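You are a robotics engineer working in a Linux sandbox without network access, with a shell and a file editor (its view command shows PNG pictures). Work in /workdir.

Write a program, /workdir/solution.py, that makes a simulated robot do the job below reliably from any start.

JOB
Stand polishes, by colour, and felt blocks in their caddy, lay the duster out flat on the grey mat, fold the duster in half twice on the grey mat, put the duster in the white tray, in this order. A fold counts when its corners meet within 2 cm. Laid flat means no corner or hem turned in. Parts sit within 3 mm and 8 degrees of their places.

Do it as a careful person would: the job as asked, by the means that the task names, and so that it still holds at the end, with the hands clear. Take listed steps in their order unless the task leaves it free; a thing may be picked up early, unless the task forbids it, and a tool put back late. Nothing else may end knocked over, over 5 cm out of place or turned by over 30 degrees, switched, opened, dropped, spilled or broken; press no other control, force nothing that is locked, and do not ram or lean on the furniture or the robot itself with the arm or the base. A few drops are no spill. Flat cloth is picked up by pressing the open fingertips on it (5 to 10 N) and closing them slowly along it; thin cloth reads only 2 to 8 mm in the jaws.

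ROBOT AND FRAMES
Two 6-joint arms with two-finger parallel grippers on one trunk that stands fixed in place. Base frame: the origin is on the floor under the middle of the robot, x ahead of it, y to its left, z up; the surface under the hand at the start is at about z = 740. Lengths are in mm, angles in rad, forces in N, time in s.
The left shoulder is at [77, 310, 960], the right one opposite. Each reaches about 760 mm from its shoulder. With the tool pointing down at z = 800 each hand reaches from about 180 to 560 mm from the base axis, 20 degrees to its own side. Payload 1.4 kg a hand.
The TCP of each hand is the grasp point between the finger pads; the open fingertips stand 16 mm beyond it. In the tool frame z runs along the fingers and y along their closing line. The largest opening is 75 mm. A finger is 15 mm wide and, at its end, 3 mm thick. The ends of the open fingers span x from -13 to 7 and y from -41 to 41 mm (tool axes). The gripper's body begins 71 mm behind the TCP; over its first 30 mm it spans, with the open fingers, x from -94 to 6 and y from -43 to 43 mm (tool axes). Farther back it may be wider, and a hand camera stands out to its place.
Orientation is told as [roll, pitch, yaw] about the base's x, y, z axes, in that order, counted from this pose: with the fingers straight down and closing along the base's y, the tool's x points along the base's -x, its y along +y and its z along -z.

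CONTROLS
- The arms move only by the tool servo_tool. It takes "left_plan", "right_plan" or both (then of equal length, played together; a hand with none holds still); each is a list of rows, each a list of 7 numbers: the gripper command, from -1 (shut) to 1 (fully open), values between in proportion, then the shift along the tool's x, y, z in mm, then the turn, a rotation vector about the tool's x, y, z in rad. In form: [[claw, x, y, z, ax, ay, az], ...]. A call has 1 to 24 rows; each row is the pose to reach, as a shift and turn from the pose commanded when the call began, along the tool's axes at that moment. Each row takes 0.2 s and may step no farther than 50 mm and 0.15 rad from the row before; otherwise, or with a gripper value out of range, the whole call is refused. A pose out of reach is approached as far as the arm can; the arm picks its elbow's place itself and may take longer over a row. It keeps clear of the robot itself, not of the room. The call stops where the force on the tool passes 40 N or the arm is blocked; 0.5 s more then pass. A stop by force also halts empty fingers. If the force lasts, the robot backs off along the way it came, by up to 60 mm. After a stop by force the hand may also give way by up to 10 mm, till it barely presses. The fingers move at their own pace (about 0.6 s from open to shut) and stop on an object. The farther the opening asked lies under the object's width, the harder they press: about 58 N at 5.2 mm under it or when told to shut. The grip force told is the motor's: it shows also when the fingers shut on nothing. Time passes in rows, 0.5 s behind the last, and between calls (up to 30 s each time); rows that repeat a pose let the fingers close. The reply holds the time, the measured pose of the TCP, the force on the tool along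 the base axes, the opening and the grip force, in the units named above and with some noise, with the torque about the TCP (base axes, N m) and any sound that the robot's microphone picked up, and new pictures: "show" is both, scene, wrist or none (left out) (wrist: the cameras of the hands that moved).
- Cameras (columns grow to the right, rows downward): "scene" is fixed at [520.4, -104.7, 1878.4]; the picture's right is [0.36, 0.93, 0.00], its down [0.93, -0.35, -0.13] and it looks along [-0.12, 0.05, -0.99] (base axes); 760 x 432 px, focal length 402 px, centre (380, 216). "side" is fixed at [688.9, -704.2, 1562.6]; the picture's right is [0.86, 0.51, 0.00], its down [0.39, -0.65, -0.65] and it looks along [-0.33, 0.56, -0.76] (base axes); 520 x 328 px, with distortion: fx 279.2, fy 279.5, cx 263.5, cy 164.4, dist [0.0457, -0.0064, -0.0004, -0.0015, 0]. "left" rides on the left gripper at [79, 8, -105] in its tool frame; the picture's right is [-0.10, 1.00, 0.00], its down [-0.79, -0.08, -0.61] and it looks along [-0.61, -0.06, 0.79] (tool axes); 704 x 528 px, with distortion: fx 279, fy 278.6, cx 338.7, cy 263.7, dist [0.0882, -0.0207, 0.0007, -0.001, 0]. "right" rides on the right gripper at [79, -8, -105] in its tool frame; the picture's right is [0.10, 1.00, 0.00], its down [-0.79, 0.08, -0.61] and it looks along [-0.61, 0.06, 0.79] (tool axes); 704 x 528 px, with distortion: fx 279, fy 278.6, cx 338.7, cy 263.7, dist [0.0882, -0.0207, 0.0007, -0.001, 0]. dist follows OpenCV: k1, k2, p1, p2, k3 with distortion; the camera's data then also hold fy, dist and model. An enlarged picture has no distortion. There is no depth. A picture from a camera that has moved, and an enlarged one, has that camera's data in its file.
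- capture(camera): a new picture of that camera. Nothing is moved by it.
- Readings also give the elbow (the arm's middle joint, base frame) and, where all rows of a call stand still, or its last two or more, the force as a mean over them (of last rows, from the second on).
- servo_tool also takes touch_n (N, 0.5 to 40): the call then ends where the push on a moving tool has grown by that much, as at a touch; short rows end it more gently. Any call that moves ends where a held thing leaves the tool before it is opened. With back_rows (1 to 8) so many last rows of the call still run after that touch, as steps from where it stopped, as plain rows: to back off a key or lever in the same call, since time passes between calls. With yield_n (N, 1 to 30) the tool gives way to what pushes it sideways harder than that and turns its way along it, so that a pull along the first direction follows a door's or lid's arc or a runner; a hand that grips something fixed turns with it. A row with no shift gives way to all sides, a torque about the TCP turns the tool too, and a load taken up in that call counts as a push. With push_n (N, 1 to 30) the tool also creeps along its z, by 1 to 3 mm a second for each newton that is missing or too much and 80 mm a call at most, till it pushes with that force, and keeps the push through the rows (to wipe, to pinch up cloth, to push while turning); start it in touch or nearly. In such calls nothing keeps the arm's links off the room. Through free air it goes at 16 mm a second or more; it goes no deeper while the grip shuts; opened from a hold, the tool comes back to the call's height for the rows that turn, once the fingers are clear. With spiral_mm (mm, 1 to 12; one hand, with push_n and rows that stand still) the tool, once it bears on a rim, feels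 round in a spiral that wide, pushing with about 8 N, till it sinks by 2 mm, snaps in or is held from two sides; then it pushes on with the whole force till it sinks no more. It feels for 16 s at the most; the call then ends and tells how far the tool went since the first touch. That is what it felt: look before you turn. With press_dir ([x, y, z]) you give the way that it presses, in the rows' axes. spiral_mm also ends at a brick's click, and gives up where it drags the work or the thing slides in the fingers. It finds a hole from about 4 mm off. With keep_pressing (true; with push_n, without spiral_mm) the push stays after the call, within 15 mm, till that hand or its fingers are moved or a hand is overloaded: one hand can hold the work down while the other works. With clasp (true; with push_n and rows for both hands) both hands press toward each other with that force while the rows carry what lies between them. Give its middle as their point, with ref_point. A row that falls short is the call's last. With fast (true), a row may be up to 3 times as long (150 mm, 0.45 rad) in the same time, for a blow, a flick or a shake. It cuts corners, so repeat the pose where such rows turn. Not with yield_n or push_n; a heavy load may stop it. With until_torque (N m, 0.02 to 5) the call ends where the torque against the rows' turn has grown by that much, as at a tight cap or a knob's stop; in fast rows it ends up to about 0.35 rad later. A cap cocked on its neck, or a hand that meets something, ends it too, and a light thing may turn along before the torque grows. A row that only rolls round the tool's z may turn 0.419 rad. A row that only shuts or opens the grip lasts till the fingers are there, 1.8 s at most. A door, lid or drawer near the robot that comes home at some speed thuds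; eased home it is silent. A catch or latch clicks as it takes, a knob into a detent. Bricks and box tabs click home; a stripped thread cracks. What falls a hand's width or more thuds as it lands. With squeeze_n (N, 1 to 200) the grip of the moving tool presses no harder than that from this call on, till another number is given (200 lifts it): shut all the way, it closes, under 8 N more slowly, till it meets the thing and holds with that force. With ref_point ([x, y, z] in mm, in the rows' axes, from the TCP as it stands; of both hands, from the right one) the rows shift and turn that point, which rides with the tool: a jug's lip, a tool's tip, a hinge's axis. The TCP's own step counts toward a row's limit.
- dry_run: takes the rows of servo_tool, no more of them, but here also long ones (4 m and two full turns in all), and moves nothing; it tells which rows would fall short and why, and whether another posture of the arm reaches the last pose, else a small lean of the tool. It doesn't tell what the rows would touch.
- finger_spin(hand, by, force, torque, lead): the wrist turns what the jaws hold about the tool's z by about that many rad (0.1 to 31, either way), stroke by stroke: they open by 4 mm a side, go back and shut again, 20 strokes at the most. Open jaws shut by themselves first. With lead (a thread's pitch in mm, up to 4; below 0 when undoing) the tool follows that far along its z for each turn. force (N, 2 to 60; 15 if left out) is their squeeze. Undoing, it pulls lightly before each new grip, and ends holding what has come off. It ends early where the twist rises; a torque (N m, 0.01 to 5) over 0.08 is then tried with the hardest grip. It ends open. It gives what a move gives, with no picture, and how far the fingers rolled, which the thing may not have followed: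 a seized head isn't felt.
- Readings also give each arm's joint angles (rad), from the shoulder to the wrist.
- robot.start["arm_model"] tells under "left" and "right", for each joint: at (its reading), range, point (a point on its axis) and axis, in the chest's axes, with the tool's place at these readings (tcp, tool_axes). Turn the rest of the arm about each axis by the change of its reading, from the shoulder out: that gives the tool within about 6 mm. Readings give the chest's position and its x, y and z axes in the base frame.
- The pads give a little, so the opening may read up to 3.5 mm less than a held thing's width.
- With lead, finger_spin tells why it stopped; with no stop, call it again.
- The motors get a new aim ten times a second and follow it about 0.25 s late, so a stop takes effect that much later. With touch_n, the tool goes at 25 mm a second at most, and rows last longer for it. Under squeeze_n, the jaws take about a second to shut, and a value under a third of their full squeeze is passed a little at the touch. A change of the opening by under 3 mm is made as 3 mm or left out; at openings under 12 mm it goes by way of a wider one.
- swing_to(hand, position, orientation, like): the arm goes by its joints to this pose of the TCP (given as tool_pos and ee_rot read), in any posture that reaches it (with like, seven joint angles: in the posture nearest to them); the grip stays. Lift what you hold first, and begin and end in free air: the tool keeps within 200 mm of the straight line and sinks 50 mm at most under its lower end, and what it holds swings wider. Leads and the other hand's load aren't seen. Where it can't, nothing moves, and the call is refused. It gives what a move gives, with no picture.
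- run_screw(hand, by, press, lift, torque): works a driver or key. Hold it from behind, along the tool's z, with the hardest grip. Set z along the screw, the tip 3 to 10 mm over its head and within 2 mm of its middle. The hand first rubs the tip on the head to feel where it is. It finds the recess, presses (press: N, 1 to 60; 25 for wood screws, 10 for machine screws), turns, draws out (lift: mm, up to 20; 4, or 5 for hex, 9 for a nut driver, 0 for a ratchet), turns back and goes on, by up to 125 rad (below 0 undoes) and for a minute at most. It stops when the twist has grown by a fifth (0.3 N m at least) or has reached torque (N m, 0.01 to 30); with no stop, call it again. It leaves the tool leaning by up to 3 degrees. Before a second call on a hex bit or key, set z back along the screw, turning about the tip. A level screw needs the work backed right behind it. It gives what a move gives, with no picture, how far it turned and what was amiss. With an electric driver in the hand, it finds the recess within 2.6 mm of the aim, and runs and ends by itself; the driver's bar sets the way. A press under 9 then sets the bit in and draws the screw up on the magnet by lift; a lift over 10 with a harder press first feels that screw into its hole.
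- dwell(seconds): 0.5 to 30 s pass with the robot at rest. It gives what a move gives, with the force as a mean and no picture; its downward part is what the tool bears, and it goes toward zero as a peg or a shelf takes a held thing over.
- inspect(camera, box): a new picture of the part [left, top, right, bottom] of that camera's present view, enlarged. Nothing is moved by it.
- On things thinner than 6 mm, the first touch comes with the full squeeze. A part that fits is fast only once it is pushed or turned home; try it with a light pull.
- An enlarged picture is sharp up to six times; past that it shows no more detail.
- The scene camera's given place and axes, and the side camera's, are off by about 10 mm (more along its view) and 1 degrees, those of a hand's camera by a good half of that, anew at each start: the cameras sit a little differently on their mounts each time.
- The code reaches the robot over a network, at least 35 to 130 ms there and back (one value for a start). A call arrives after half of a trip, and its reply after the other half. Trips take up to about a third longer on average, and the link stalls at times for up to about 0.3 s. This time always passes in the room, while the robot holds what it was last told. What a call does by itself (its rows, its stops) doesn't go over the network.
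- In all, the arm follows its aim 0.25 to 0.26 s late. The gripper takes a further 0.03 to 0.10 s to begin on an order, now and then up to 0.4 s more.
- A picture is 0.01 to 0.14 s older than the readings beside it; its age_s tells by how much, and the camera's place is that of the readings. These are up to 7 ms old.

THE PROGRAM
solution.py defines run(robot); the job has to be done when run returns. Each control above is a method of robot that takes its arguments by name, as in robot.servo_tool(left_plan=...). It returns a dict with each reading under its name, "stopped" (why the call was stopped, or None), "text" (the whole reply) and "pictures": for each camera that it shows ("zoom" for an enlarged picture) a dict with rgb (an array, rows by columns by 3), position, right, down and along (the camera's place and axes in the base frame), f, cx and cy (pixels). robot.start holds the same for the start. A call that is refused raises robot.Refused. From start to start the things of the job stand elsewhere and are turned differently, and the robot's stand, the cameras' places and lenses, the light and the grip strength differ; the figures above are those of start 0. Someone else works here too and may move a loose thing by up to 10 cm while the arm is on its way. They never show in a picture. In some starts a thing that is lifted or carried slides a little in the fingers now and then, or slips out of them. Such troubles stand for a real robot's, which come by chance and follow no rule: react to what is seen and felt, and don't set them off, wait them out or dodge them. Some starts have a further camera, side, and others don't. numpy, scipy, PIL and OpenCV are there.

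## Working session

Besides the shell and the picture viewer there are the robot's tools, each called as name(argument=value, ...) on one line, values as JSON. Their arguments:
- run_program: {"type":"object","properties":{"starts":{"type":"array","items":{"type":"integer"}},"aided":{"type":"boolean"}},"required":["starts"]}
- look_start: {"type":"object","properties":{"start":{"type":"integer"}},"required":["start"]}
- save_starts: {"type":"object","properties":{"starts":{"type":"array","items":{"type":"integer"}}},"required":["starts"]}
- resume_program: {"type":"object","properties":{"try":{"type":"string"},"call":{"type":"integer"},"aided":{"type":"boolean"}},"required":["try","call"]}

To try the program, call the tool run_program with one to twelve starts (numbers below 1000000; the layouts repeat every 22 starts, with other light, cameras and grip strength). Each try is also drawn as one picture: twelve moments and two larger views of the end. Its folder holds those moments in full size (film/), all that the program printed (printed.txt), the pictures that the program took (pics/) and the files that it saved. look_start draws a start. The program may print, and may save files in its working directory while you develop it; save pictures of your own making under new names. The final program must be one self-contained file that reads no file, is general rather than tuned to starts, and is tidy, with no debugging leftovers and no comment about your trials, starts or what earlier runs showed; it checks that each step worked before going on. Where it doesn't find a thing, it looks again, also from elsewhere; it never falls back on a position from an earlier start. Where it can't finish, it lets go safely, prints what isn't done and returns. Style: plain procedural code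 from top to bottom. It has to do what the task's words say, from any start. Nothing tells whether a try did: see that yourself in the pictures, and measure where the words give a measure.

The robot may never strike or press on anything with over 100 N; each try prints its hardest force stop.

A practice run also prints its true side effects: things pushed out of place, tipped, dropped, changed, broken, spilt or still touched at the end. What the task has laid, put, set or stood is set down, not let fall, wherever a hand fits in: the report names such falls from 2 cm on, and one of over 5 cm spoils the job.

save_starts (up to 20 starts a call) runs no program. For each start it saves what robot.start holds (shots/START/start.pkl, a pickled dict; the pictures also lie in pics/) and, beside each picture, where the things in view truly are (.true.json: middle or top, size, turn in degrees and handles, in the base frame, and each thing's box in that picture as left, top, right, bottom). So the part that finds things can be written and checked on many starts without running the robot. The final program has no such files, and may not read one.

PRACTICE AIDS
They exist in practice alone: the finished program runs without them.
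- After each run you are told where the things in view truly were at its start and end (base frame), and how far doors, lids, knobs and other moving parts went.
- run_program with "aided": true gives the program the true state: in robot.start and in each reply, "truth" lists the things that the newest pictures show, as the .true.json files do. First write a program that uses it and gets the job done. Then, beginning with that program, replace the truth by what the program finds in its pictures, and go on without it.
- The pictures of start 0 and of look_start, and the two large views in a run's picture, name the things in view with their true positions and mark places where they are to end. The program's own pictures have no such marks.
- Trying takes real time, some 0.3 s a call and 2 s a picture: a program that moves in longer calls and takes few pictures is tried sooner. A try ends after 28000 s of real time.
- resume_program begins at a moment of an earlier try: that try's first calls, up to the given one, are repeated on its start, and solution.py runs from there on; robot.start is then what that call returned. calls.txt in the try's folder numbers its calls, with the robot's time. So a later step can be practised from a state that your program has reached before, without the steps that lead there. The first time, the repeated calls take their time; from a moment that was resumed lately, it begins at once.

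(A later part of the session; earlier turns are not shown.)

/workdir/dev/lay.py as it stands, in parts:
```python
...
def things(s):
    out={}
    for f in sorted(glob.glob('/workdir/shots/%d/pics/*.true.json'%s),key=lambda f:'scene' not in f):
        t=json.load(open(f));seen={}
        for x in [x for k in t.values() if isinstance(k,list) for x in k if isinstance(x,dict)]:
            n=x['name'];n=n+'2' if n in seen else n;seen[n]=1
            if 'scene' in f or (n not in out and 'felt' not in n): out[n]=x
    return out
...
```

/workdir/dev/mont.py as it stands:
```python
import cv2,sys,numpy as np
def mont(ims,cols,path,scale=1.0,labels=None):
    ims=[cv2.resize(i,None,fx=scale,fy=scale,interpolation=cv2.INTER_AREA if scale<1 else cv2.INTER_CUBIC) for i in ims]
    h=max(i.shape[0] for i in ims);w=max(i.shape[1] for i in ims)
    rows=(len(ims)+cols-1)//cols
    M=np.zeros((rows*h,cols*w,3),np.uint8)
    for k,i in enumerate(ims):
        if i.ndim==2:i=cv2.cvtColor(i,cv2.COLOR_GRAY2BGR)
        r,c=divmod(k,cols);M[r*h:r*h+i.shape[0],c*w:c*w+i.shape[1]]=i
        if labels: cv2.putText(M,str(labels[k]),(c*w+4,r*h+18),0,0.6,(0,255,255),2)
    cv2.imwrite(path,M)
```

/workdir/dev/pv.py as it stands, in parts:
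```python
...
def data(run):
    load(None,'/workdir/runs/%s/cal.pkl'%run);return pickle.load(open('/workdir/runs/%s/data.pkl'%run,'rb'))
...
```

```bash
cd /workdir/dev; cat src/58_parts_models.py src/60_parts_survey.py src/62_parts_planning.py
```

```text
# ---------------------------------------------------------------- the parts and their caddy

COLOURS = ("red", "yellow", "green")
BOTTLE_RADIUS = 17.0
BOTTLE_HEIGHT = 93.0
SHOULDER_Z = 66.0
CAP_RADIUS = 11.5
CAP_Z = 75.5
LABEL_Z = (23.0, 62.5)
FELT_SIZE = np.array([22.0, 42.0, 65.0])
CADDY_SIZE = np.array([238.0, 72.0, 34.0])
RING_RADII = (19.0, 23.5)
SLOT_SIZE = np.array([26.0, 46.0])
SEAT_Z = 8.0
# Where the holes and slots lie along the caddy.
SEATS = {"red": -92.0, "yellow": -40.0, "green": 12.0, "inner slot": 58.0, "outer slot": 98.0}


def part_height(part):
    return FELT_SIZE[2] if part["kind"] == "felt" else BOTTLE_HEIGHT


def seat_frame(caddy, seat):
    return caddy @ pose(place=[SEATS[seat], 0, SEAT_Z])


def seated_parts(caddy, seats):
    return [{"kind": seat if seat in COLOURS else "felt", "frame": seat_frame(caddy, seat)} for seat in seats]


def line_marks(start, end, count):
    """Points along a straight edge, each followed by the edge's direction."""
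    return [[*point, *unit(np.subtract(end, start))] for point in np.linspace(start, end, count + 2)[1:-1]]


def arc_marks(x, z, radius, angles):
    return [[x + radius * np.cos(a), radius * np.sin(a), z, -np.sin(a), np.cos(a), 0] for a in angles]


def rim_marks(x, z, size, pitch):
    corners = [at(size / 2 * sign + [x, 0], z) for sign in ((-1, -1), (1, -1), (1, 1), (-1, 1))]
    return [mark for a, b in zip(corners, corners[1:] + corners[:1])
            for mark in line_marks(a, b, int(np.linalg.norm(b - a) / pitch))]


def visible_edges(kind, eye):
    """Marks along the edges that a thing shows to an eye, all in the thing's own frame."""
    circle = np.arange(24) * np.pi / 12
    if kind == "caddy":
        top = CADDY_SIZE[2]
        marks = rim_marks(0, top, CADDY_SIZE[:2], 5)
        for seat, x in SEATS.items():
            marks += (arc_marks(x, top, RING_RADII[0], circle) + arc_marks(x, top, RING_RADII[1], circle)
                      if seat in COLOURS else rim_marks(x, top, SLOT_SIZE, 4))
    elif kind == "felt":
        marks, eye = [], eye - UP * FELT_SIZE[2] / 2
        for i, j, a, b in [(i, j, a, b) for i, j in ((0, 1), (0, 2), (1, 2)) for a in (-1, 1) for b in (-1, 1)]:
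            if a * eye[i] > FELT_SIZE[i] / 2 or b * eye[j] > FELT_SIZE[j] / 2:
                ends = np.array([-FELT_SIZE, FELT_SIZE]) / 2
                ends[:, i], ends[:, j] = a * FELT_SIZE[i] / 2, b * FELT_SIZE[j] / 2
                marks += line_marks(*(ends + UP * FELT_SIZE[2] / 2), 10)
    else:
        facing, away = heading(eye), np.linalg.norm(eye[:2])
        marks = arc_marks(0, BOTTLE_HEIGHT, CAP_RADIUS, circle)
        for radius, low, high, count, rings in ((BOTTLE_RADIUS, 0, SHOULDER_Z, 14, (0, *LABEL_Z)),
                                                (CAP_RADIUS, CAP_Z, BOTTLE_HEIGHT, 4, (CAP_Z,))):
            if away > 0.08 * np.linalg.norm(eye) + radius:
                half = np.arccos(radius / away)
                for side in (direction(facing + half), direction(facing - half)):
                    marks += line_marks(at(radius * side, low), at(radius * side, high), count)
                marks += [mark for z in rings for mark in arc_marks(0, z, radius, facing + half * np.linspace(-0.8, 0.8, 11))]
    return np.array(marks, float)


def hull_points(thing):
    """Points whose convex hull is the thing."""
    if thing["kind"] in COLOURS:
        rings = ((BOTTLE_RADIUS, 0), (BOTTLE_RADIUS, SHOULDER_Z + 3), (CAP_RADIUS, BOTTLE_HEIGHT))
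        points = [at(radius * direction(k * np.pi / 8), z) for radius, z in rings for k in range(16)]
    else:
        size = FELT_SIZE if thing["kind"] == "felt" else CADDY_SIZE
        points = np.array(list(itertools.product((-0.5, 0.5), (-0.5, 0.5), (0, 1)))) * size
    return apply(thing["frame"], points)


def silhouette(view, things, grow=0):
    """The pixels of a view that some things cover."""
    mask = np.zeros(view["rgb"].shape[:2], np.uint8)
    for thing in things:
        points = hull_points(thing)
        if (apply(inverse(view["pose"]), points)[:, 2] > 15).all():
            cv2.fillConvexPoly(mask, cv2.convexHull(np.round(project(view, points)).astype(np.int32)), 1)
    return cv2.dilate(mask, np.ones((2 * grow + 1, 2 * grow + 1), np.uint8)) > 0


EDGE_OFFSETS = np.arange(-40, 40.1, 0.5)


def edge_peaks(image, pixels, normals):
    """Along each normal, the strength (0 to 1) of every colour edge and its exact offset."""
    line = pixels[:, None] + EDGE_OFFSETS[None, :, None] * normals[:, None]
    beside = normals[:, None, ::-1] * [2, -2]
    profile = np.stack([np.mean([sample(image[..., c], line + k * beside) for k in (-1, 0, 1)], axis=0)
                        for c in range(3)], -1)
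    steps = (np.roll(profile, 2, 1) - np.roll(profile, -2, 1)) / (gaussian_filter(profile, (0, 16, 0)) + 10)
    change = np.linalg.norm(2.0 * steps - 1.3 * steps.mean(-1, keepdims=True), axis=-1)
    before, after = np.roll(change, 1, 1), np.roll(change, -1, 1)
    peaks = (change > before) & (change >= after) & (np.abs(EDGE_OFFSETS) < 38)
    exact = EDGE_OFFSETS + 0.25 * np.clip((before - after) / np.minimum(before - 2 * change + after, -1e-9), -1, 1)
    return peaks * change ** 2 / (change ** 2 + 0.1 ** 2), exact


def likeliest_step(strength, slopes, step, scatter, spread, blur):
    """Search by random draws for the step that brings most marks near an edge."""
    evidence = np.tanh(gaussian_filter(strength ** 2, (0, 2 * blur)) * blur * 5)
    draws, base = np.random.default_rng(0), step
    for _ in range(4):
        tries = draws.multivariate_normal(step, scatter, 1500)
        columns = 2 * ((tries - base) @ slopes - EDGE_OFFSETS[0])
        met = map_coordinates(evidence, [np.broadcast_to(np.arange(len(evidence)), columns.shape), columns], order=1)
        best = tries[np.argsort(0.5 * ((tries / spread) ** 2).sum(1) - met.sum(1))[:50]]
        step, scatter = best.mean(0), 2.5 * np.cov(best.T) + np.diag((0.02 * blur * spread) ** 2)
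    return step, scatter


def fit_thing(view, thing, spread, hidden_by=()):
    """Refit a thing's frame to the edges in a view; spread says how far off it may be.

    Gives the frame and the share of its edges that are then met.
    """
    image = gaussian_filter(view["rgb"].astype(np.float32), (0.7, 0.7, 0))
    covered = silhouette(view, hidden_by, 3)
    pivot = pose(place=[0, 0, CADDY_SIZE[2] if thing["kind"] == "caddy" else part_height(thing) - 22])
    spread, step = np.array(spread, float), np.zeros(6)
    scatter = np.diag(spread ** 2)

    def frame_at(step):
        return nudged(thing["frame"] @ pivot, step) @ inverse(pivot)

    for blur in (4.0, 2.5, 1.5, 2.0, 1.4, 1.0, 0.8):
        marks = visible_edges(thing["kind"], apply(inverse(frame_at(step)), view["pose"][:3, 3]))
        pixels = project(view, apply(frame_at(step), marks[:, :3]))
        keep = clear_of_gripper(view, pixels)
        keep[keep] = ~covered[pixels[keep, 1].astype(int), pixels[keep, 0].astype(int)]
        if keep.sum() < 25:
            return thing["frame"], 0.0
        marks, pixels = marks[keep], pixels[keep]
        normals = (project(view, apply(frame_at(step), marks[:, :3] + marks[:, 3:])) - pixels)[:, ::-1] * [1, -1]
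        normals /= np.linalg.norm(normals, axis=1, keepdims=True) + 1e-9
        slopes = np.stack([((project(view, apply(frame_at(step + nudge), marks[:, :3])) - pixels) * normals).sum(1)
                           for nudge in np.diag(spread) * 0.01]) / (0.01 * spread[:, None])
        strength, offsets = edge_peaks(image, pixels, normals)
        if scatter is not None:
            step, scatter = likeliest_step(strength, slopes, step, scatter, spread, blur)
            scatter = scatter if blur > 2 else None
            continue
        base = step
        for _ in range(3):
            misses = offsets - ((step - base) @ slopes)[:, None]
            weights = strength ** 2 * np.exp(-0.5 * (misses / blur) ** 2)
            weights, misses = weights.max(1), misses[np.arange(len(misses)), weights.argmax(1)]
            hessian = (slopes * weights) @ slopes.T + np.diag(spread ** -2.0)
            step = step + np.linalg.solve(hessian, slopes @ (weights * misses) - step / spread ** 2)
    STATE["dbg"] = marks, weights, misses, normals, pixels
    return frame_at(step), np.sqrt(weights).mean()
# ---------------------------------------------------------------- finding the parts

PLAN_STEP = 1.5


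def ramp(values, start, end):
    return np.clip((values - start) / (end - start), 0, 1)


def colour_classes(view):
    """How much each pixel looks like each material; hues are counted from the bench's."""
    logs, middle = log_colours(view), STATE["mat"][:2, 3]
    hues = np.stack([logs[..., 0] - logs[..., 1], logs[..., 1] - logs[..., 2], logs.mean(-1)], -1)
    plan, seen = from_above(view, hues, plan_grid(middle + [-190, -600], middle + [300, 600], BENCH_Z, 10))
    bench = plan[seen & (plan[..., 0] < -0.08)]
    warm, sunny, light = np.moveaxis(hues - (np.median(bench, axis=0) if len(bench) else 0), -1, 0)
    grey = ramp(np.abs(warm - 0.18), 0.12, 0.07) * ramp(np.abs(sunny + 0.13), 0.14, 0.09)
    return {"red": ramp(warm - 1.2 * sunny, 0.45, 0.65) * ramp(sunny, 0.12, 0.04),
            "yellow": ramp(sunny, 0.25, 0.42) * ramp(warm, 0.05, 0.2),
            "green": ramp(warm - 0.5 * sunny, -0.15, -0.32),
            "wood": ramp(warm, 0.28, 0.38) * ramp(sunny, -0.02, 0.06) * ramp(sunny, 0.5, 0.35),
            "grey": grey * ramp(light, -0.35, -0.1), "white": grey * ramp(light, 0.1, 0.4)}


def parts_area():
    middle = STATE["mat"][:2, 3]
    return middle + [-235, 0], middle + [285, 660]


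def pattern_points(half, yaw):
    """The points of a square template, in the axes of a thing turned by yaw."""
    count = int(half / PLAN_STEP) + 1
    return plan_grid([-count] * 2, [count + 1] * 2, 0, 1.0) @ rot(UP * yaw) * PLAN_STEP


def mean_under(plan, pattern):
    pattern = pattern.astype(np.float32)
    return cv2.filter2D(plan.astype(np.float32), -1, pattern / pattern.sum(), borderType=cv2.BORDER_CONSTANT)


def best_places(scores, points, count, apart):
    """The highest peaks in a stack of score maps, as (score, map's index, place)."""
    top, peaks = scores.max(0), []
    for _ in range(count):
        spot = np.unravel_index(top.argmax(), top.shape)
        peaks.append((top[spot], scores[:, spot[0], spot[1]].argmax(), points[spot]))
        top = np.where(np.linalg.norm(points - points[spot], axis=-1) < apart, -9, top)
    return peaks


def find_caddy(view, classes):
    """The caddy's frame, its x running from the red hole to the slots; or None."""
    points = plan_grid(*parts_area(), BENCH_Z + CADDY_SIZE[2], PLAN_STEP)
    plans = {name: np.multiply(*from_above(view, classes[name], points)) for name in ("wood", *COLOURS)}
    solid, yaws, scores = sum(plans.values()).clip(0, 1), np.radians(np.arange(0, 180, 4)), []
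    for yaw in yaws:
        beyond = (np.abs(pattern_points(135, yaw)[..., :2]) - CADDY_SIZE[:2] / 2).max(-1)
        scores.append(mean_under(solid, beyond < 0) - 0.5 * mean_under(plans["wood"], (beyond > 2) & (beyond < 10)))
    _, index, place = best_places(np.array(scores), points, 1, 0)[0]

    def colours_met(frame):
        return sum(sample(classes[name], project(view, apply(frame, plan_grid(
            (SEATS[name] - 24, -24), (SEATS[name] + 24, 24), CADDY_SIZE[2], 2.0)))).mean() for name in COLOURS)

    guess = max((flat_pose(place, BENCH_Z, yaws[index] + turn) for turn in (0, np.pi)), key=colours_met)
    frame, met = fit_thing(view, {"kind": "caddy", "frame": guess}, [5, 5, 0.3, 0.001, 0.001, 0.04])
    return flat_pose(frame[:2, 3], BENCH_Z, heading(frame[:3, 0])) if met > 0.55 and colours_met(frame) > 0.2 else None


def lying_frame(middle, yaw, length, edgewise=False):
    """The frame of a part that lies with its top toward yaw, and its x (or else its y) upright."""
    turn = rot(UP * yaw) @ rot([0, np.pi / 2, 0]) @ rot(UP * np.pi / 2 * edgewise)
    return pose(turn, middle - turn[:, 2] * length / 2)


def refined(view, part, hidden_by=()):
    """A part with its frame fitted to a view from above, and with the share of its edges met."""
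    frame, met = fit_thing(view, part, [3, 3, 0.7, 0.004, 0.004, 0.1], hidden_by)
    return dict(part, frame=frame, met=met)


def find_bottle(view, classes, colour, caddy):
    """The bottle with a cap of this colour, standing or lying; or None."""
    points = plan_grid(*parts_area(), BENCH_Z + BOTTLE_HEIGHT, PLAN_STEP)
    plan = np.multiply(*from_above(view, classes[colour], points))
    radii = np.linalg.norm(pattern_points(20, 0), axis=-1)
    scores = mean_under(plan, radii < 9) - mean_under(plan, (radii > 15) & (radii < 19))
    found = []
    for score, _, cap in best_places(scores[None], points, 3, 30):
        if score < 0.35:
            continue
        foot = SEAT_Z * (np.linalg.norm(seat_frame(caddy, colour)[:2, 3] - cap[:2]) < 12)
        ray = (cap - view["pose"][:3, 3]) / (view["pose"][2, 3] - cap[2])
        guesses = [flat_pose(cap - ray * foot, BENCH_Z + foot, 0)]
        low_cap = cap + ray * (BOTTLE_HEIGHT - BOTTLE_RADIUS)
        lying = [lying_frame(low_cap - at(38 * direction(yaw), 0), yaw, BOTTLE_HEIGHT) for yaw in np.arange(0, 6.28, 0.1)]
        body = plan_grid((-1, -12), (0, 13), 0, 3.0)[0][:, None] + np.linspace((0, 0, 4), (0, 0, 70), 20)
        whites = [sample(classes["white"], project(view, apply(frame, body))).mean() for frame in lying]
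        guesses += [lying[np.argmax(whites)]] * int(max(whites) > 0.4)
        found += [refined(view, {"kind": colour, "frame": guess}) for guess in guesses]
    body_shows = [part for part in found if part["met"] > 0.55 and part["frame"][0, 3] < STATE["mat"][0, 3] + 225]
    return max(body_shows, key=lambda part: part["met"], default=None)


def find_felts(view, classes, caddy, bottles):
    """The felt blocks, standing or lying."""
    free = classes["grey"] * ~silhouette(view, bottles, 1)
    yaws, found = np.radians(np.arange(0, 180, 10)), []
    for upright in (2, 1, 0):
        points = plan_grid(*parts_area(), BENCH_Z + FELT_SIZE[upright], PLAN_STEP)
        grey = np.multiply(*from_above(view, free, points)) * (points[..., 0] < STATE["mat"][0, 3] + 225)
        logs = from_above(view, log_colours(view, 1.0), points)[0]
        slopes = np.gradient(2.0 * logs - 1.0 * logs.mean(-1, keepdims=True), axis=(0, 1))
        half, scores = np.delete(FELT_SIZE, upright) / 2, []
        for yaw in yaws:
            offsets = pattern_points(45, yaw)[..., :2]
            beyond = np.abs(offsets) - half
            sides = []
            for axis in (0, 1):
                across = direction(yaw + axis * np.pi / 2)
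                edges = ramp(np.linalg.norm(slopes[0] * across[0] + slopes[1] * across[1], axis=-1), 0.02, 0.12)
                band = (np.abs(beyond[..., axis]) < 1.2) & (beyond[..., 1 - axis] < -2)
                sides += [mean_under(edges, band & (offsets[..., axis] * sign > 0)) for sign in (1, -1)]
            scores.append(mean_under(grey, beyond.max(-1) < -1.5) * (np.mean(sides, 0) + np.min(sides, 0)) / 2)
        for score, index, top in best_places(np.array(scores), points, 3, 22):
            if score < 0.35:
                continue
            if upright == 2:
                foot = SEAT_Z * any(np.linalg.norm(seat_frame(caddy, seat)[:2, 3] - top[:2]) < 12 for seat in SEATS)
                guess = flat_pose(top, BENCH_Z + foot, yaws[index])
            else:
                guess = lying_frame(top - UP * FELT_SIZE[upright] / 2, yaws[index] + np.pi / 2, FELT_SIZE[2], upright == 1)
            part = refined(view, {"kind": "felt", "frame": guess}, [{"kind": "caddy", "frame": caddy}] * 0)
            found.append((score + part["met"], part))
    felts = []
    for score, part in sorted(found, key=lambda pair: -pair[0]):
        if score > 1.0 and all(np.linalg.norm(middle_of(part) - middle_of(other)) > 38 for other in felts):
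            felts.append(dict(part, score=score))
    return felts[:2]


def middle_of(part):
    return apply(part["frame"], [0, 0, part_height(part) / 2])


def seat_of(part, caddy):
    """The seat that a part stands in, if it is one meant for it."""
    seats = [part["kind"]] if part["kind"] in COLOURS else [seat for seat in SEATS if seat not in COLOURS]
    return next((seat for seat in seats if part["frame"][2, 2] > 0.98
                 and np.linalg.norm(middle_of(part)[:2] - seat_frame(caddy, seat)[:2, 3]) < 8), None)


def find_parts(view):
    """The caddy and the parts that a view from above shows."""
    classes = colour_classes(view)
    caddy = find_caddy(view, classes)
    if caddy is None:
        return None, []
    bottles = [part for part in (find_bottle(view, classes, colour, caddy) for colour in COLOURS) if part]
    return caddy, bottles + find_felts(view, classes, caddy, bottles)
# ---------------------------------------------------------------- planning how to move a part

GRIP_TILTS = (0.4, 0.5, 0.3, 0.6, 0.2, 0.7, 0.1, 0.8, 0.0, -0.15, -0.3)


def part_blocks(part):
    """A part as obstacles."""
    frame = part["frame"]
    if frame[2, 2] < 0.9:
        middle = apply(frame, [0, 0, part_height(part) / 2])
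        return [block(middle, heading(frame[:3, 2]), (part_height(part) / 2 - 15, 0), middle[2] + 22, 22)]
    place, yaw, foot = frame[:2, 3], heading(frame[:3, 0]), frame[2, 3]
    if part["kind"] == "felt":
        return [block(place, yaw, FELT_SIZE[:2] / 2, foot + FELT_SIZE[2])]
    top = apply(frame, [0, 0, BOTTLE_HEIGHT])
    return [block(place, 0, (0, 0), foot + SHOULDER_Z + 4, BOTTLE_RADIUS), block(top, 0, (0, 0), top[2], CAP_RADIUS)]


def caddy_block(caddy):
    return block(caddy[:2, 3], heading(caddy[:3, 0]), CADDY_SIZE[:2] / 2, BENCH_Z + CADDY_SIZE[2])


def part_balls(part):
    """A part as balls (x, y, z, radius) in its own frame."""
    if part["kind"] == "felt":
        return np.array([(x, y, z, 6) for x in (-6, 6) for y in (-16, 0, 16) for z in (5, 25, 45)], float)
    rim = [(*12 * direction(angle), 5, 6) for angle in np.arange(8) * np.pi / 4]
    return np.array(rim + [(0, 0, z, BOTTLE_RADIUS + 1) for z in (20, 40, 60)])


def grip_kinds(part):
    """Ways to hold a standing part: its width in the jaws, and the headings that go with it."""
    if part["kind"] == "felt":
        return [(FELT_SIZE[0], np.radians([90, -90])), (FELT_SIZE[1], np.radians([0, 180]))]
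    return [(2 * CAP_RADIUS, np.radians(np.arange(0, 360, 15)))]


def gripping(part, frame, turn, tilt):
    """The tool pose that holds a part which stands at a frame."""
    depth = 5 if part["kind"] == "felt" else 1
    return frame @ tool_pose([0, 0, part_height(part) - depth], turn, tilt)


def best_grip(part, frame, turns, tilt, opening, rise, obstacles):
    """The roomiest grip on a part at a frame from which the hand can also rise; (merit, tool) or None."""
    balls, choices = hand_spheres("left", opening), []
    for turn in turns:
        tool = gripping(part, frame, turn, tilt)
        twist = abs(wrapped(yaw_of(tool) - bearing_to("left", tool[:3, 3])))
        raised_tool = shifted(tool, UP * rise)
        tips = room(balls[balls[:, 2] > -10], tool, obstacles)
        rest = min(room(balls[balls[:, 2] <= -10], tool, obstacles), room(balls, raised_tool, obstacles))
        if twist < 2.1 and tips > 1 and rest > 3:
            choices.append((min(3 * tips + 4, rest, 16) - 3 * twist, tool, raised_tool))
    for merit, tool, raised_tool in sorted(choices, key=lambda choice: -choice[0]):
        if in_reach("left", raised_tool, 0.06) and in_reach("left", tool, 0.06):
            return merit, tool
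    return None


def plan_move(part, goal, obstacles):
    """How best to take a standing part and stand it at a goal; or None."""
    best = None
    for tilt, (span, turns) in itertools.product(GRIP_TILTS, grip_kinds(part)):
        put = best_grip(part, goal, turns, tilt, span + 7, 42, obstacles)
        take = put and best_grip(part, part["frame"], turns, tilt, span + 22, 50, obstacles)
        if take:
            merit = min(put[0], take[0]) - 5 * abs(tilt - 0.4)
            if best is None or merit > best["merit"]:
                best = {"merit": merit, "take": take[1], "put": put[1], "span": span, "tilt": tilt}
            if merit > 9:
                break
    return best


def next_move(todo, caddy, taken):
    """Choose the next move. Felt goes first, by way of the mat if it stands awkwardly, and the bottle beside it last."""
    slots = sorted((seat for seat in SEATS if seat not in COLOURS and seat not in taken),
                   key=lambda seat: -np.linalg.norm(seat_frame(caddy, seat)[:2, 3] - ARMS["left"]["points"][0, :2]))
    spots = [flat_pose([385, STATE["mat"][1, 3] + aside], MAT_Z, heading(caddy[:3, 0])) for aside in (70, 130, 0)]
    felts = [part for part in todo if part["kind"] == "felt"]
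    loose = [part for part in felts if min(np.linalg.norm(spot[:2, 3] - part["frame"][:2, 3]) for spot in spots) > 15]
    choices = [(part, seat, seat_frame(caddy, seat)) for seat in slots for part in felts]
    choices += [(part, None, spot) for spot in spots for part in loose]
    choices += [(part, seat, seat_frame(caddy, seat)) for seat in ("yellow", "red", "green") for part in todo
                if part["kind"] == seat]
    moves = []
    for part, seat, goal in choices:
        obstacles = obstacles_for(part, todo, caddy, taken)
        plan = (seat or room(np.array([[0, 0, 40, 50.0]]), goal, obstacles) > 0) and plan_move(part, goal, obstacles)
        if plan:
            moves.append(dict(plan, part=part, seat=seat, goal=goal))
            if plan["merit"] > 3:
                break
    return max(moves, key=lambda plan: plan["merit"], default=None)


def seated_blocks(caddy, taken):
    parts = [{"kind": seat if seat in COLOURS else "felt", "frame": seat_frame(caddy, seat)} for seat in taken]
    return [caddy_block(caddy)] + [thing for part in parts for thing in part_blocks(part)]


def obstacles_for(part, todo, caddy, taken):
    others = [thing for other in todo if other is not part for thing in part_blocks(other)]
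    return fixtures() + seated_blocks(caddy, taken) + others


def turning_path(hand, start, end):
    """Poses in a straight line whose heading turns the way that the wrist can."""
    twists = [wrapped(yaw_of(tool) - bearing_to(hand, tool[:3, 3])) for tool in (start, end)]
    swing = twists[1] - twists[0] + wrapped(bearing_to(hand, end[:3, 3]) - bearing_to(hand, start[:3, 3]))
    unswung = nudged(end, np.r_[0, 0, 0, -UP * swing])
    count = int(max(np.linalg.norm(end[:3, 3] - start[:3, 3]) / 15, abs(swing) / 0.1, 1))
    return [nudged(blend(start, unswung, share), np.r_[0, 0, 0, UP * swing * share])
            for share in np.linspace(0, 1, count + 1)[1:]]


def route(hand, start, end, balls, obstacles):
    """The lowest way up, across and down that stays in reach and clear of obstacles; or None."""
    lowest = max(start[2, 3], end[2, 3])
    ends = min(room(balls, start, obstacles), room(balls, end, obstacles))
    for margin, rise in itertools.product((10, 5, 1), range(0, 181, 15)):
        stops = [start, raised(hand, start, lowest + rise), raised(hand, end, lowest + rise), end]
        legs = [turning_path(hand, a, b) for a, b in zip(stops, stops[1:])]
        least = (min(margin, ends - 1), min(margin, ends - 1) if rise == 0 else margin, min(margin, ends - 1))
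        if all(room(balls, tool, obstacles) > need for leg, need in zip(legs, least) for tool in leg):
            path = [tool for leg in legs for tool in (*leg[2:-1:3], leg[-1])]
            if all(in_reach(hand, tool, 0.0) for tool in path):
                return path
    return None
```

```bash
cd /workdir/dev; cat p1.py devutil.py pv.py t_.py t4_.py lay.py showr.sh push.py
```

```text
from e2 import *
KIND={'coarse polish':'red','medium polish':'yellow','fine polish':'green','felt block':'felt','felt block2':'felt'}
def true_parts():
    T=STATE['robot'].truth;y0=yaw_of(STATE['mat']);c=T['polish caddy']
    caddy=flat_pose(to_w(c['centre']),740,np.radians(c['yaw'])+y0)
    return caddy,[{'kind':KIND[n],'frame':flat_pose(to_w(T[n]['centre']),T[n]['centre'][2]-T[n]['size'][2]/2+.3,np.radians(T[n]['yaw'])+y0),'tilt':T[n]['tilt']} for n in KIND if n in T]
DATA=[]
def keep(tag,v,**k):
    DATA.append(dict(tag=tag,view=v,truth=dict(STATE['robot'].truth),w=width('left'),tool=where('left'),**k));pickle.dump(DATA,open('data.pkl','wb'))
def aided_parts():
    h='left';m=STATE['mat'][:2,3]
    keep('scene',scene_view(m+[-215,150],m+[260,650],835))
    caddy,todo=true_parts();taken=[]
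    while todo:
        pl=next_move(todo,caddy,taken);p=pl['part'];ob=obstacles_for(p,todo,caddy,taken);span=pl['span']
        over=shifted(pl['take'],UP*50);set_jaws({h:span+22})
        if where(h)[0,3]<200: travel({h:raised(h,over,940)})
        move({h:route(h,where(h),over,hand_spheres(h,span+22),ob+part_blocks(p))},35)
        settle({h:reading_for(h,over)},1.5,2);STATE['reply']=STATE['robot'].dwell(seconds=.5)
        keep('over',hand_view(h),part=dict(p),caddy=caddy,taken=list(taken))
        move({h:[pl['take']]},15);settle({h:reading_for(h,pl['take'])},1,3)
        set_jaws({h:0},5,squeeze_n=30);w0=width(h);hold=inverse(where(h))@p['frame'];pb=part_balls(p)
        balls=np.vstack([hand_spheres(h,span),np.c_[apply(hold,pb[:,:3]),pb[:,3]]])
        move({h:[shifted(pl['take'],UP*12)]},10)
        over=shifted(pl['put'],UP*40)
        move({h:route(h,shifted(pl['take'],UP*12),over,balls,ob)},25)
        settle({h:reading_for(h,over)},.8,4);STATE['reply']=STATE['robot'].dwell(seconds=.5)
        keep('held',hand_view(h),part=dict(p),hold=hold,caddy=caddy,taken=list(taken),seat=pl['seat'])
        caddy2,parts=true_parts();q=min((o for o in parts if o['kind']==p['kind']),key=lambda o:np.linalg.norm(o['frame'][:2,3]-pl['goal'][:2,3]))
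        err=q['frame'][:3,3]-pl['goal'][:3,3];e2=(where(h)@hold)[:3,3]-q['frame'][:3,3]
        put=shifted(pl['put'],-at(err,0));settle({h:reading_for(h,shifted(put,UP*36))},.8,4)
        st=move({h:[shifted(put,-UP*2)]},5);F=STATE['reply']['left_force'];z=where(h)[2,3]-put[2,3]
        log('PUT',p['kind'],pl['seat'],'tilt',pl['tilt'],'w',w0,width(h),'err',err,'model-true',e2,'z %.1f'%z,F,st)
        if z>10:
            r=play({h:[ARMS[h]['command']]*3},push_n=6,spiral_mm=5);log('spiral',STATE['reply']['text'][:300].replace('\n',' | '),where(h)[2,3]-put[2,3])
        set_jaws({h:span+7},3);move({h:[shifted(where(h),UP*40)]},12)
        keep('after',hand_view(h),part=dict(p),caddy=caddy,taken=list(taken),seat=pl['seat'])
        if pl['seat']: taken.append(pl['seat']);todo=[o for o in todo if o is not p]
        else: p['frame']=pl['goal']
        caddy=true_parts()[0]
    park(h);keep('end',scene_view(m+[-215,150],m+[260,650],835))
import pickle,numpy as np,core,cv2,time
np.set_printoptions(linewidth=200,suppress=True,precision=1)
class Spy:
    """Counts calls, keeps the newest truth, and logs."""
    def __init__(s,robot,n=0): s.r=robot;s.n=n;s.start=robot.start;s.Refused=robot.Refused;s.truth={};s.keep(robot.start);s.f=open('dev.txt','a');s.t=robot.start.get('time_s',0)
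    def keep(s,r):
        seen=set()
        for t in r.get('truth') or []:
            k=t['name']+('2' if t['name'] in seen else '');seen.add(t['name']);s.truth[k]=t
    def __getattr__(s,name):
        def f(**kw):
            r=getattr(s.r,name)(**kw);s.n+=1;s.keep(r);s.t=r.get('time_s',s.t)
            if r.get('stopped') or 'out of reach' in r['text'] or 'sound' in r['text']:
                log('call',s.n,name,'stopped:',r.get('stopped'),[l for l in r['text'].split('\n') if 'reach' in l or 'sound' in l])
            return r
        return f
def log(*a):
    s=core.STATE.get('robot')
    with open('dev.txt','a') as f: print('[%s %.0f]'%(getattr(s,'n','-'),getattr(s,'t',0)),*a,file=f)
def begin(robot):
    core.STATE.clear();core.ARMS.clear()
    core.STATE.update(robot=Spy(robot),reply=robot.start)
def save(name):
    S={k:v for k,v in core.STATE.items() if k!='robot'}
    pickle.dump((S,core.ARMS,core.STATE['robot'].n,core.STATE['robot'].truth),open(name+'.pkl','wb'));log('saved',name)
def load(robot,path):
    S,A,n,truth=pickle.load(open(path,'rb'))
    core.STATE.clear();core.ARMS.clear();core.STATE.update(S);core.ARMS.update(A)
    if robot is not None:
        core.STATE['robot']=Spy(robot,n);truth.update(core.STATE['robot'].truth);core.STATE['robot'].truth=truth
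def to_w(p):
    """true base frame -> the program's mat frame"""
    m=core.STATE['robot'].truth['grey mat']
    return core.apply(core.STATE['mat'],np.array(p,float)-m['top'])
def tool_text(h):
    r=core.STATE['reply'];T=core.where(h)
    return '%s tip %s w %.1f F %s lag %s'%(h,core.apply(T,[0,0,16]),core.width(h),np.array(r[h+'_force']),core.gap(core.ARMS[h]['command'],core.read_pose(h))[:3])
SN=[0]
def snap(name,low=None,high=None,hand=None):
    m=core.STATE['mat'][:2,3]
    low=m+[-270,-560] if low is None else np.array(low);high=m+[260,240] if high is None else np.array(high)
    v=core.scene_view(low,high)
    im=core.from_above(v,v['rgb'],core.plan_grid(low,high,742,1.3))[0]
    SN[0]+=1;cv2.imwrite('s%02d_%s.png'%(SN[0],name),im[...,::-1])
    d=core.STATE['robot'].truth.get('duster')
    if d: log(name,'corners',(to_w(d['own_corners'])-[m[0],m[1],742]).round().astype(int).tolist(),d['top_z'],d['lies_open'])
def wsnap(name,hand):
    v=core.hand_view(hand);SN[0]+=1;cv2.imwrite('s%02d_%s.png'%(SN[0],name),v['rgb'][:408,44:660,::-1])
def corners(): return to_w(core.STATE['robot'].truth['duster']['own_corners'])
import sys; sys.path.insert(0,'/workdir/dev')
from p1 import *
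from mont import mont
def data(run):
    load(None,'/workdir/runs/%s/cal.pkl'%run);return pickle.load(open('/workdir/runs/%s/data.pkl'%run,'rb'))
if __name__=='__main__':
    ims=[];L=[]
    for a in sys.argv[3:]:
        run,idx=a.split(':');D=data(run)
        for i in idx.split(','):
            d=D[int(i)];im=d['view']['rgb'][...,::-1]
            ims.append(np.ascontiguousarray(im[:400,90:590] if 'hand' in d['view'] else cv2.resize(im,None,fx=.66,fy=.66,interpolation=cv2.INTER_AREA)));L.append('%s %s %s'%(run[9:],i,d['tag']))
    mont(ims,int(sys.argv[1]),'/workdir/out/a.png',float(sys.argv[2]),L)
from pv import *
import time
class R: pass
def setup(d): STATE['reply']={'left_gripper_width':d['w']};STATE['robot']=R();STATE['robot'].truth=d['truth']
def draw(v,things,crop=None):
    im=cv2.resize(np.clip((v['rgb'][...,::-1]/255.)**.7*255,0,255).astype('uint8'),None,fx=2,fy=2,interpolation=cv2.INTER_CUBIC)
    for t in things:
        m=visible_edges(t['kind'],apply(inverse(t['frame']),v['pose'][:3,3]))
        for u in project(v,apply(t['frame'],m[:,:3])): cv2.circle(im,(int(round(u[0]*2+.5)),int(round(u[1]*2+.5))),1,(255,255,0) if t['kind']=='caddy' else (255,0,255),-1)
    return im
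if __name__=='__main__':
  ims=[]
  for run,idx in (('051_start5',(2,8)),('051_start19',(2,14)),('051_start13',(2,)),('051_start11',(5,))):
    D=data(run)
    for i in idx:
        d=D[i];v=d['view'];setup(d);caddy,parts=true_parts();t0=time.time()
        held={'kind':d['part']['kind'],'frame':d['tool']@d['hold']};tp=min((p for p in parts if p['kind']==held['kind']),key=lambda p:np.linalg.norm(p['frame'][:3,3]-held['frame'][:3,3]))
        f,s=fit_thing(v,held,[2,2,4,.03,.03,.02]);held['frame']=f
        c,sc=fit_thing(v,{'kind':'caddy','frame':nudged(caddy,np.array([4,-3,0,0,0,.02]))},[6,6,2,.012,.012,.03],[held]+seated_parts(caddy,d['taken']))
        print(run,i,held['kind'],'%.2f %.2f'%(s,sc),'caddy',gap(caddy,c)*[1,1,1,57,57,57],'part',apply(inverse(c)@f,[0,0,32])-apply(inverse(caddy)@tp['frame'],[0,0,32]),'%.1fs'%(time.time()-t0))
        ims.append(draw(v,[held,{'kind':'caddy','frame':c}])[:640,330:1030])
  mont(ims,3,'/workdir/out/a.png',.72)
from t_ import *
for run in sys.argv[1:]:
    D=data(run)
    for d in D:
        if d['tag'] not in('scene','end'): continue
        setup(d);tc,tp=true_parts();t0=time.time();c,P=find_parts(d['view'])
        txt='caddy %s'%((gap(tc,c)*[1,1,1,1,1,57])[[0,1,5]] if c is not None else None)
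        for p in P:
            q=min((q for q in tp if q['kind']==p['kind']),key=lambda q:np.linalg.norm(middle_of(q)-middle_of(p)))
            txt+=' | %s%s%s %.2f%s e%.0f%s'%(p['kind'][0],'' if p['frame'][2,2]>.9 else ' LY','*' if seat_of(p,c) else '',p['met'],'/%.2f'%(p['score']-p['met']) if 'score' in p else '',np.linalg.norm((middle_of(q)-middle_of(p))[:2]),' %.0f°'%np.degrees(wrapped(heading(p['frame'][:3,0])-heading(q['frame'][:3,0]),np.pi)) if p['kind']=='felt' else '')
        print(run[9:],txt,'%.0fs'%(time.time()-t0),flush=True)
import json,glob,numpy as np
def things(s):
    out={}
    for f in sorted(glob.glob('/workdir/shots/%d/pics/*.true.json'%s),key=lambda f:'scene' not in f):
        t=json.load(open(f));seen={}
        for x in [x for k in t.values() if isinstance(k,list) for x in k if isinstance(x,dict)]:
            n=x['name'];n=n+'2' if n in seen else n;seen[n]=1
            if 'scene' in f or (n not in out and 'felt' not in n): out[n]=x
    return out
if __name__=='__main__':
  for s in range(22):
    T=things(s);c=T['polish caddy']
    print(s,'mat',[int(v) for v in T['grey mat']['top'][:2]],'caddy',[int(v) for v in c['centre'][:2]],int(c['yaw']),c['size'],' '.join('%s(%d,%d%s%s)'%(n[0:2],*T[n]['centre'][:2],',%d°'%T[n]['yaw'] if 'felt' in n else '',' t%d'%T[n]['tilt'] if T[n]['tilt'] else '') for n in T if 'polish' in n and 'caddy' not in n or 'felt' in n))
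# usage: showr.sh n 'grep-pattern' 'picture-regex' cols scale [cut]: the newest n runs
cd /workdir; rm -f out/a.png; date; ds=$(ls runs | sort -V | tail -$1); shift
for d in $ds; do echo == $d; grep -E "$1" runs/$d/dev.txt | cut -d']' -f2- | cut -c1-${5:-130}; tail -3 runs/$d/printed.txt | cut -c1-200; done; cd dev; python3 - "$2" $3 $4 $ds <<'P'
import sys,glob,re
from mont import *
fs=[f for r in sys.argv[4:] for f in sorted(glob.glob('/workdir/runs/'+r+'/s[0-9]*.png')) if re.search(sys.argv[1],f.split('/')[-1])]
if fs: mont([cv2.imread(f) for f in fs],int(sys.argv[2]),'/workdir/out/a.png',float(sys.argv[3]),[f.split('/')[-2].replace('_start',':')+' '+f.split('/')[-1][4:-4] for f in fs])
P
import sys,glob,os
for f in glob.glob('/workdir/dev/q/*'): os.remove(f)
for i,a in enumerate(sys.argv[1:]): open('/workdir/dev/q/%02d.todo'%i,'w').write('dict(%s)'%a)
```

```bash
cd /workdir/dev; ls ../runs/051_start0; cat > t5_.py <<'E'
from pv import *
import glob
for r in sorted(glob.glob('/workdir/runs/051*')):
    D=data(r.split('/')[-1]);s=int(r.split('start')[1])
    from lay import things
    T0=things(s);txt=''
    prev={k:np.array(v.get('centre',v.get('top',[0,0,0]))) for k,v in T0.items()}
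    for i,d in enumerate(D):
        for k,v in d['truth'].items():
            c=np.array(v.get('centre',v.get('top',[0,0,0])))
            if k in prev and np.linalg.norm(c-prev[k])>8 and d['tag'] in('scene','over') and 'felt' not in k: txt+=' %d%s:%s %s'%(i,d['tag'],k,(c-prev[k]).round())
            prev[k]=c
    print(s,txt)
E
OMP_NUM_THREADS=1 python3 t5_.py; grep -rl -i "someone\|slip" ../runs/*/*.txt | head; grep -h "left the tool\|sound" ../runs/051*/dev.txt | cut -c1-200 | head
```

```text
cal.pkl
calls.txt
data.pkl
dev.txt
film
film.png
pics
printed.txt
solution.py
0  10over:medium polish [  7.  -2. -19.]
11 
13 
16  4over:medium polish [-37.  55. -30.]
19 
3  13over:medium polish [  3.   1. -31.]
5 
7  10over:medium polish [  2.   0. -34.]
[103 161] call 103 servo_tool stopped: stopped in row 7 (left hand): the held thing left the tool; the commanded pose is now the measured one []
[121 201] call 121 servo_tool stopped: stopped in row 7 (left hand): the held thing left the tool; the commanded pose is now the measured one []
[121 199] call 121 servo_tool stopped: stopped in row 4 (left hand): the held thing left the tool; the commanded pose is now the measured one []
```

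```bash
cd /workdir; for r in runs/051*; do echo $r; grep -h "PUT\|left the tool\|sound" $r/dev.txt | cut -c1-150; done
```

```text
runs/051_start0
[55 90] PUT felt outer slot tilt 0.4 w 41.2 41.5 err [-0.9  1.7 42. ] model-true [ 1.2 -0.8  3.6] z 6.1 [0.4, -0.1, 3.5] None
[79 128] PUT felt inner slot tilt 0.4 w 41.5 41.5 err [-1.1 -0.6 38. ] model-true [0.8 2.1 2.2] z 3.1 [2.5, 0.6, 3.5] None
[103 161] call 103 servo_tool stopped: stopped in row 7 (left hand): the held thing left the tool; the commanded pose is now the measured one []
[104 163] PUT yellow yellow tilt 0.4 w 29.0 22.0 err [ 0.9  0.7 38. ] model-true [ 0.1 -0.   2.3] z 15.6 [0.5, 1.3, 9.2] None
[121 201] call 121 servo_tool stopped: stopped in row 7 (left hand): the held thing left the tool; the commanded pose is now the measured one []
[131 211] PUT red red tilt 0.4 w 28.8 0.0 err [-61.4   7.3  -4. ] model-true [62.3 -6.8 44.4] z 0.7 [-3.5, -0.5, 0.1] None
[153 240] PUT green green tilt 0.4 w 21.5 21.5 err [ 0.7  0.2 36. ] model-true [-1.9  0.   1. ] z 6.2 [1.9, 0.3, 5.2] None
runs/051_start11
[50 79] PUT felt outer slot tilt 0.5 w 41.2 41.2 err [-2.1 -1.5 42. ] model-true [ 1.6  1.9 -1.1] z 1.7 [1.6, 0.9, 2.8] None
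[74 113] PUT felt inner slot tilt 0.3 w 41.4 41.4 err [-3.8 -2.1 40. ] model-true [4.3 3.1 0.1] z 25.7 [-8.8, -3.3, 7.6] None
[102 163] PUT yellow yellow tilt 0.4 w 21.7 21.7 err [-0.7 -1.7 39. ] model-true [-1.2  1.5  0.1] z 7.2 [1.9, -0.2, 0.6] None
[127 192] PUT red red tilt 0.4 w 22.0 22.0 err [-1.1 -1.3 38. ] model-true [-0.4  1.1  0.4] z 4.5 [2.7, 0.0, 4.6] None
[152 223] PUT green green tilt 0.4 w 22.0 22.0 err [-0.7 -0.  37. ] model-true [-1.8  0.   0.2] z 4.4 [-2.4, 0.0, 1.3] None
runs/051_start13
[55 85] PUT felt outer slot tilt 0.8 w 41.3 41.3 err [ 0.1 -0.3 30. ] model-true [-1.3 -1.6  7.6] z 32.8 [-4.9, -0.4, 7.4] None
[77 121] PUT felt inner slot tilt 0.7 w 41.3 41.3 err [-0.2  0.9 37. ] model-true [ 1.  -0.8  4.7] z 5.8 [-1.4, -1.0, 3.6] None
[101 154] PUT yellow yellow tilt 0.4 w 21.6 21.6 err [ 0.  -0.4 37. ] model-true [-1.4 -1.1  2.2] z 5.3 [-3.2, -1.6, 2.8] None
[122 180] PUT red red tilt 0.4 w 21.6 21.3 err [-1.5  0.6 32. ] model-true [-1.5 -1.8  6.1] z 10.3 [1.1, 0.6, 6.9] None
runs/051_start16
[52 83] PUT felt outer slot tilt 0.4 w 21.8 21.4 err [ 3.9 -1.1 33. ] model-true [-3.1 -1.5  8.9] z 10.6 [-2.6, -0.4, 5.6] None
[79 135] PUT felt inner slot tilt -0.15 w 41.1 41.1 err [-1. -2. 39.] model-true [1.  1.1 0.1] z 3.6 [2.8, 3.3, 8.8] None
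[106 170] PUT yellow yellow tilt 0.4 w 0.0 0.0 err [-152.  -98.  -11.] model-true [154.5  98.   50.3] z 20.4 [-4.6, -0.9, 0.9] None
[121 199] call 121 servo_tool stopped: stopped in row 4 (left hand): the held thing left the tool; the commanded pose is now the measured one []
[135 216] PUT red red tilt 0.4 w 21.8 21.8 err [-7.6 -2.  33. ] model-true [ 14.3   0.4 -22.8] z 9.2 [-1.8, -0.8, 5.5] None
[160 246] PUT green green tilt 0.4 w 30.3 30.3 err [ 0.2  1.  42. ] model-true [-0.4 -0.5 -1.3] z 0.9 [-2.4, -0.2, 0.9] None
runs/051_start19
[52 79] PUT felt inner slot tilt 0.4 w 21.3 21.3 err [-1.9  0.1 40. ] model-true [1.6 0.3 0.7] z 25.3 [-2.6, -0.2, 12.4] None
[79 127] PUT felt outer slot tilt 0.1 w 41.8 41.8 err [-0.7 -0.2 40. ] model-true [-0.1 -0.3 -0.2] z 3.0 [1.7, 0.1, 2.3] None
[105 161] PUT yellow yellow tilt 0.4 w 21.8 21.8 err [-1.3  0.5 36. ] model-true [ 0.7 -0.2  0.3] z 4.7 [-1.0, -0.7, 3.3] None
[128 190] PUT red red tilt 0.4 w 22.1 22.1 err [-1.4 -1.9 37. ] model-true [-0.5  1.1  1.2] z 5.0 [4.8, 1.7, 4.8] None
[153 220] PUT green green tilt 0.4 w 21.6 21.6 err [-4.1 -1.1 36. ] model-true [-0.9 -0.5  1.1] z 6.0 [0.8, -0.1, 4.8] None
runs/051_start3
[51 81] PUT felt inner slot tilt 0.4 w 21.5 21.5 err [-0.3  0.2 39. ] model-true [1.5 0.7 2.5] z 25.0 [-0.6, 0.6, 10.5] None
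[79 125] PUT felt None tilt 0.4 w 41.2 41.2 err [-1.  0. 39.] model-true [-0.1 -0.4  0.6] z -0.6 [0.7, 0.2, 4.0] None
[103 160] PUT felt outer slot tilt 0.3 w 21.8 21.5 err [-2.3  0.1 34. ] model-true [-0.2 -1.2  2.1] z 2.7 [-5.9, -2.2, 3.3] None
[129 191] PUT yellow yellow tilt 0.4 w 29.2 29.0 err [-1.3 -0.7 39. ] model-true [2.6 2.4 0.3] z 2.8 [4.5, 0.8, 3.1] None
[154 220] PUT red red tilt 0.4 w 21.8 21.8 err [-3.   1.9 37. ] model-true [ 1.8 -2.   2.1] z 6.1 [4.0, 0.0, 5.1] None
[176 250] PUT green green tilt 0.4 w 21.5 21.5 err [-3.7  1.8 37. ] model-true [ 0.8 -0.9  2.1] z 5.5 [-7.9, -2.1, 3.0] None
runs/051_start5
[49 74] PUT felt inner slot tilt 0.4 w 21.2 21.2 err [ 1.1  1.6 40. ] model-true [ 0.2 -0.5  1.6] z 3.7 [-0.5, -0.8, 3.2] None
[71 105] PUT felt outer slot tilt 0.4 w 41.2 41.2 err [-1.1  0.3 39. ] model-true [ 2.1 -1.7  1.5] z 3.8 [0.4, 0.2, 2.8] None
[92 132] PUT yellow yellow tilt 0.4 w 21.8 21.8 err [ 1.1  0.3 38. ] model-true [-2.2 -0.1  1.1] z 5.0 [0.9, 1.2, 3.3] None
[119 161] PUT red red tilt 0.4 w 22.1 22.1 err [-0.2  1.7 39. ] model-true [-1.8 -3.   0.9] z 4.5 [-4.5, -2.2, 2.5] None
[140 187] PUT green green tilt 0.4 w 22.1 22.1 err [ 0.5 -0.1 38. ] model-true [-2.3 -0.3  2.2] z 4.7 [-0.4, -1.0, 4.0] None
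runs/051_start7
[56 82] PUT felt inner slot tilt 0.4 w 21.8 21.6 err [-1.1  0.8 42. ] model-true [ 1.6 -0.9  1.1] z 2.5 [-10.0, -2.1, 0.6] None
[77 108] PUT felt outer slot tilt 0.4 w 41.2 41.2 err [-0.1  2.7 39. ] model-true [-0.8 -1.7  1.4] z 4.7 [-0.3, 0.2, 2.7] None
[100 138] PUT yellow yellow tilt 0.5 w 29.1 29.1 err [ 1.   0.2 46. ] model-true [ 1.9 -0.2  2.1] z 2.2 [-10.8, -4.3, -0.2] None
[123 167] PUT red red tilt 0.7 w 22.1 22.1 err [-1.  1. 36.] model-true [ 0.2 -1.7  2.7] z 5.2 [-4.8, -1.6, 3.8] None
[150 197] PUT green green tilt 0.4 w 21.6 21.6 err [-2.1  1.3 37. ] model-true [ 0.3 -2.7  0.7] z 6.6 [3.5, 1.4, 4.9] None
```

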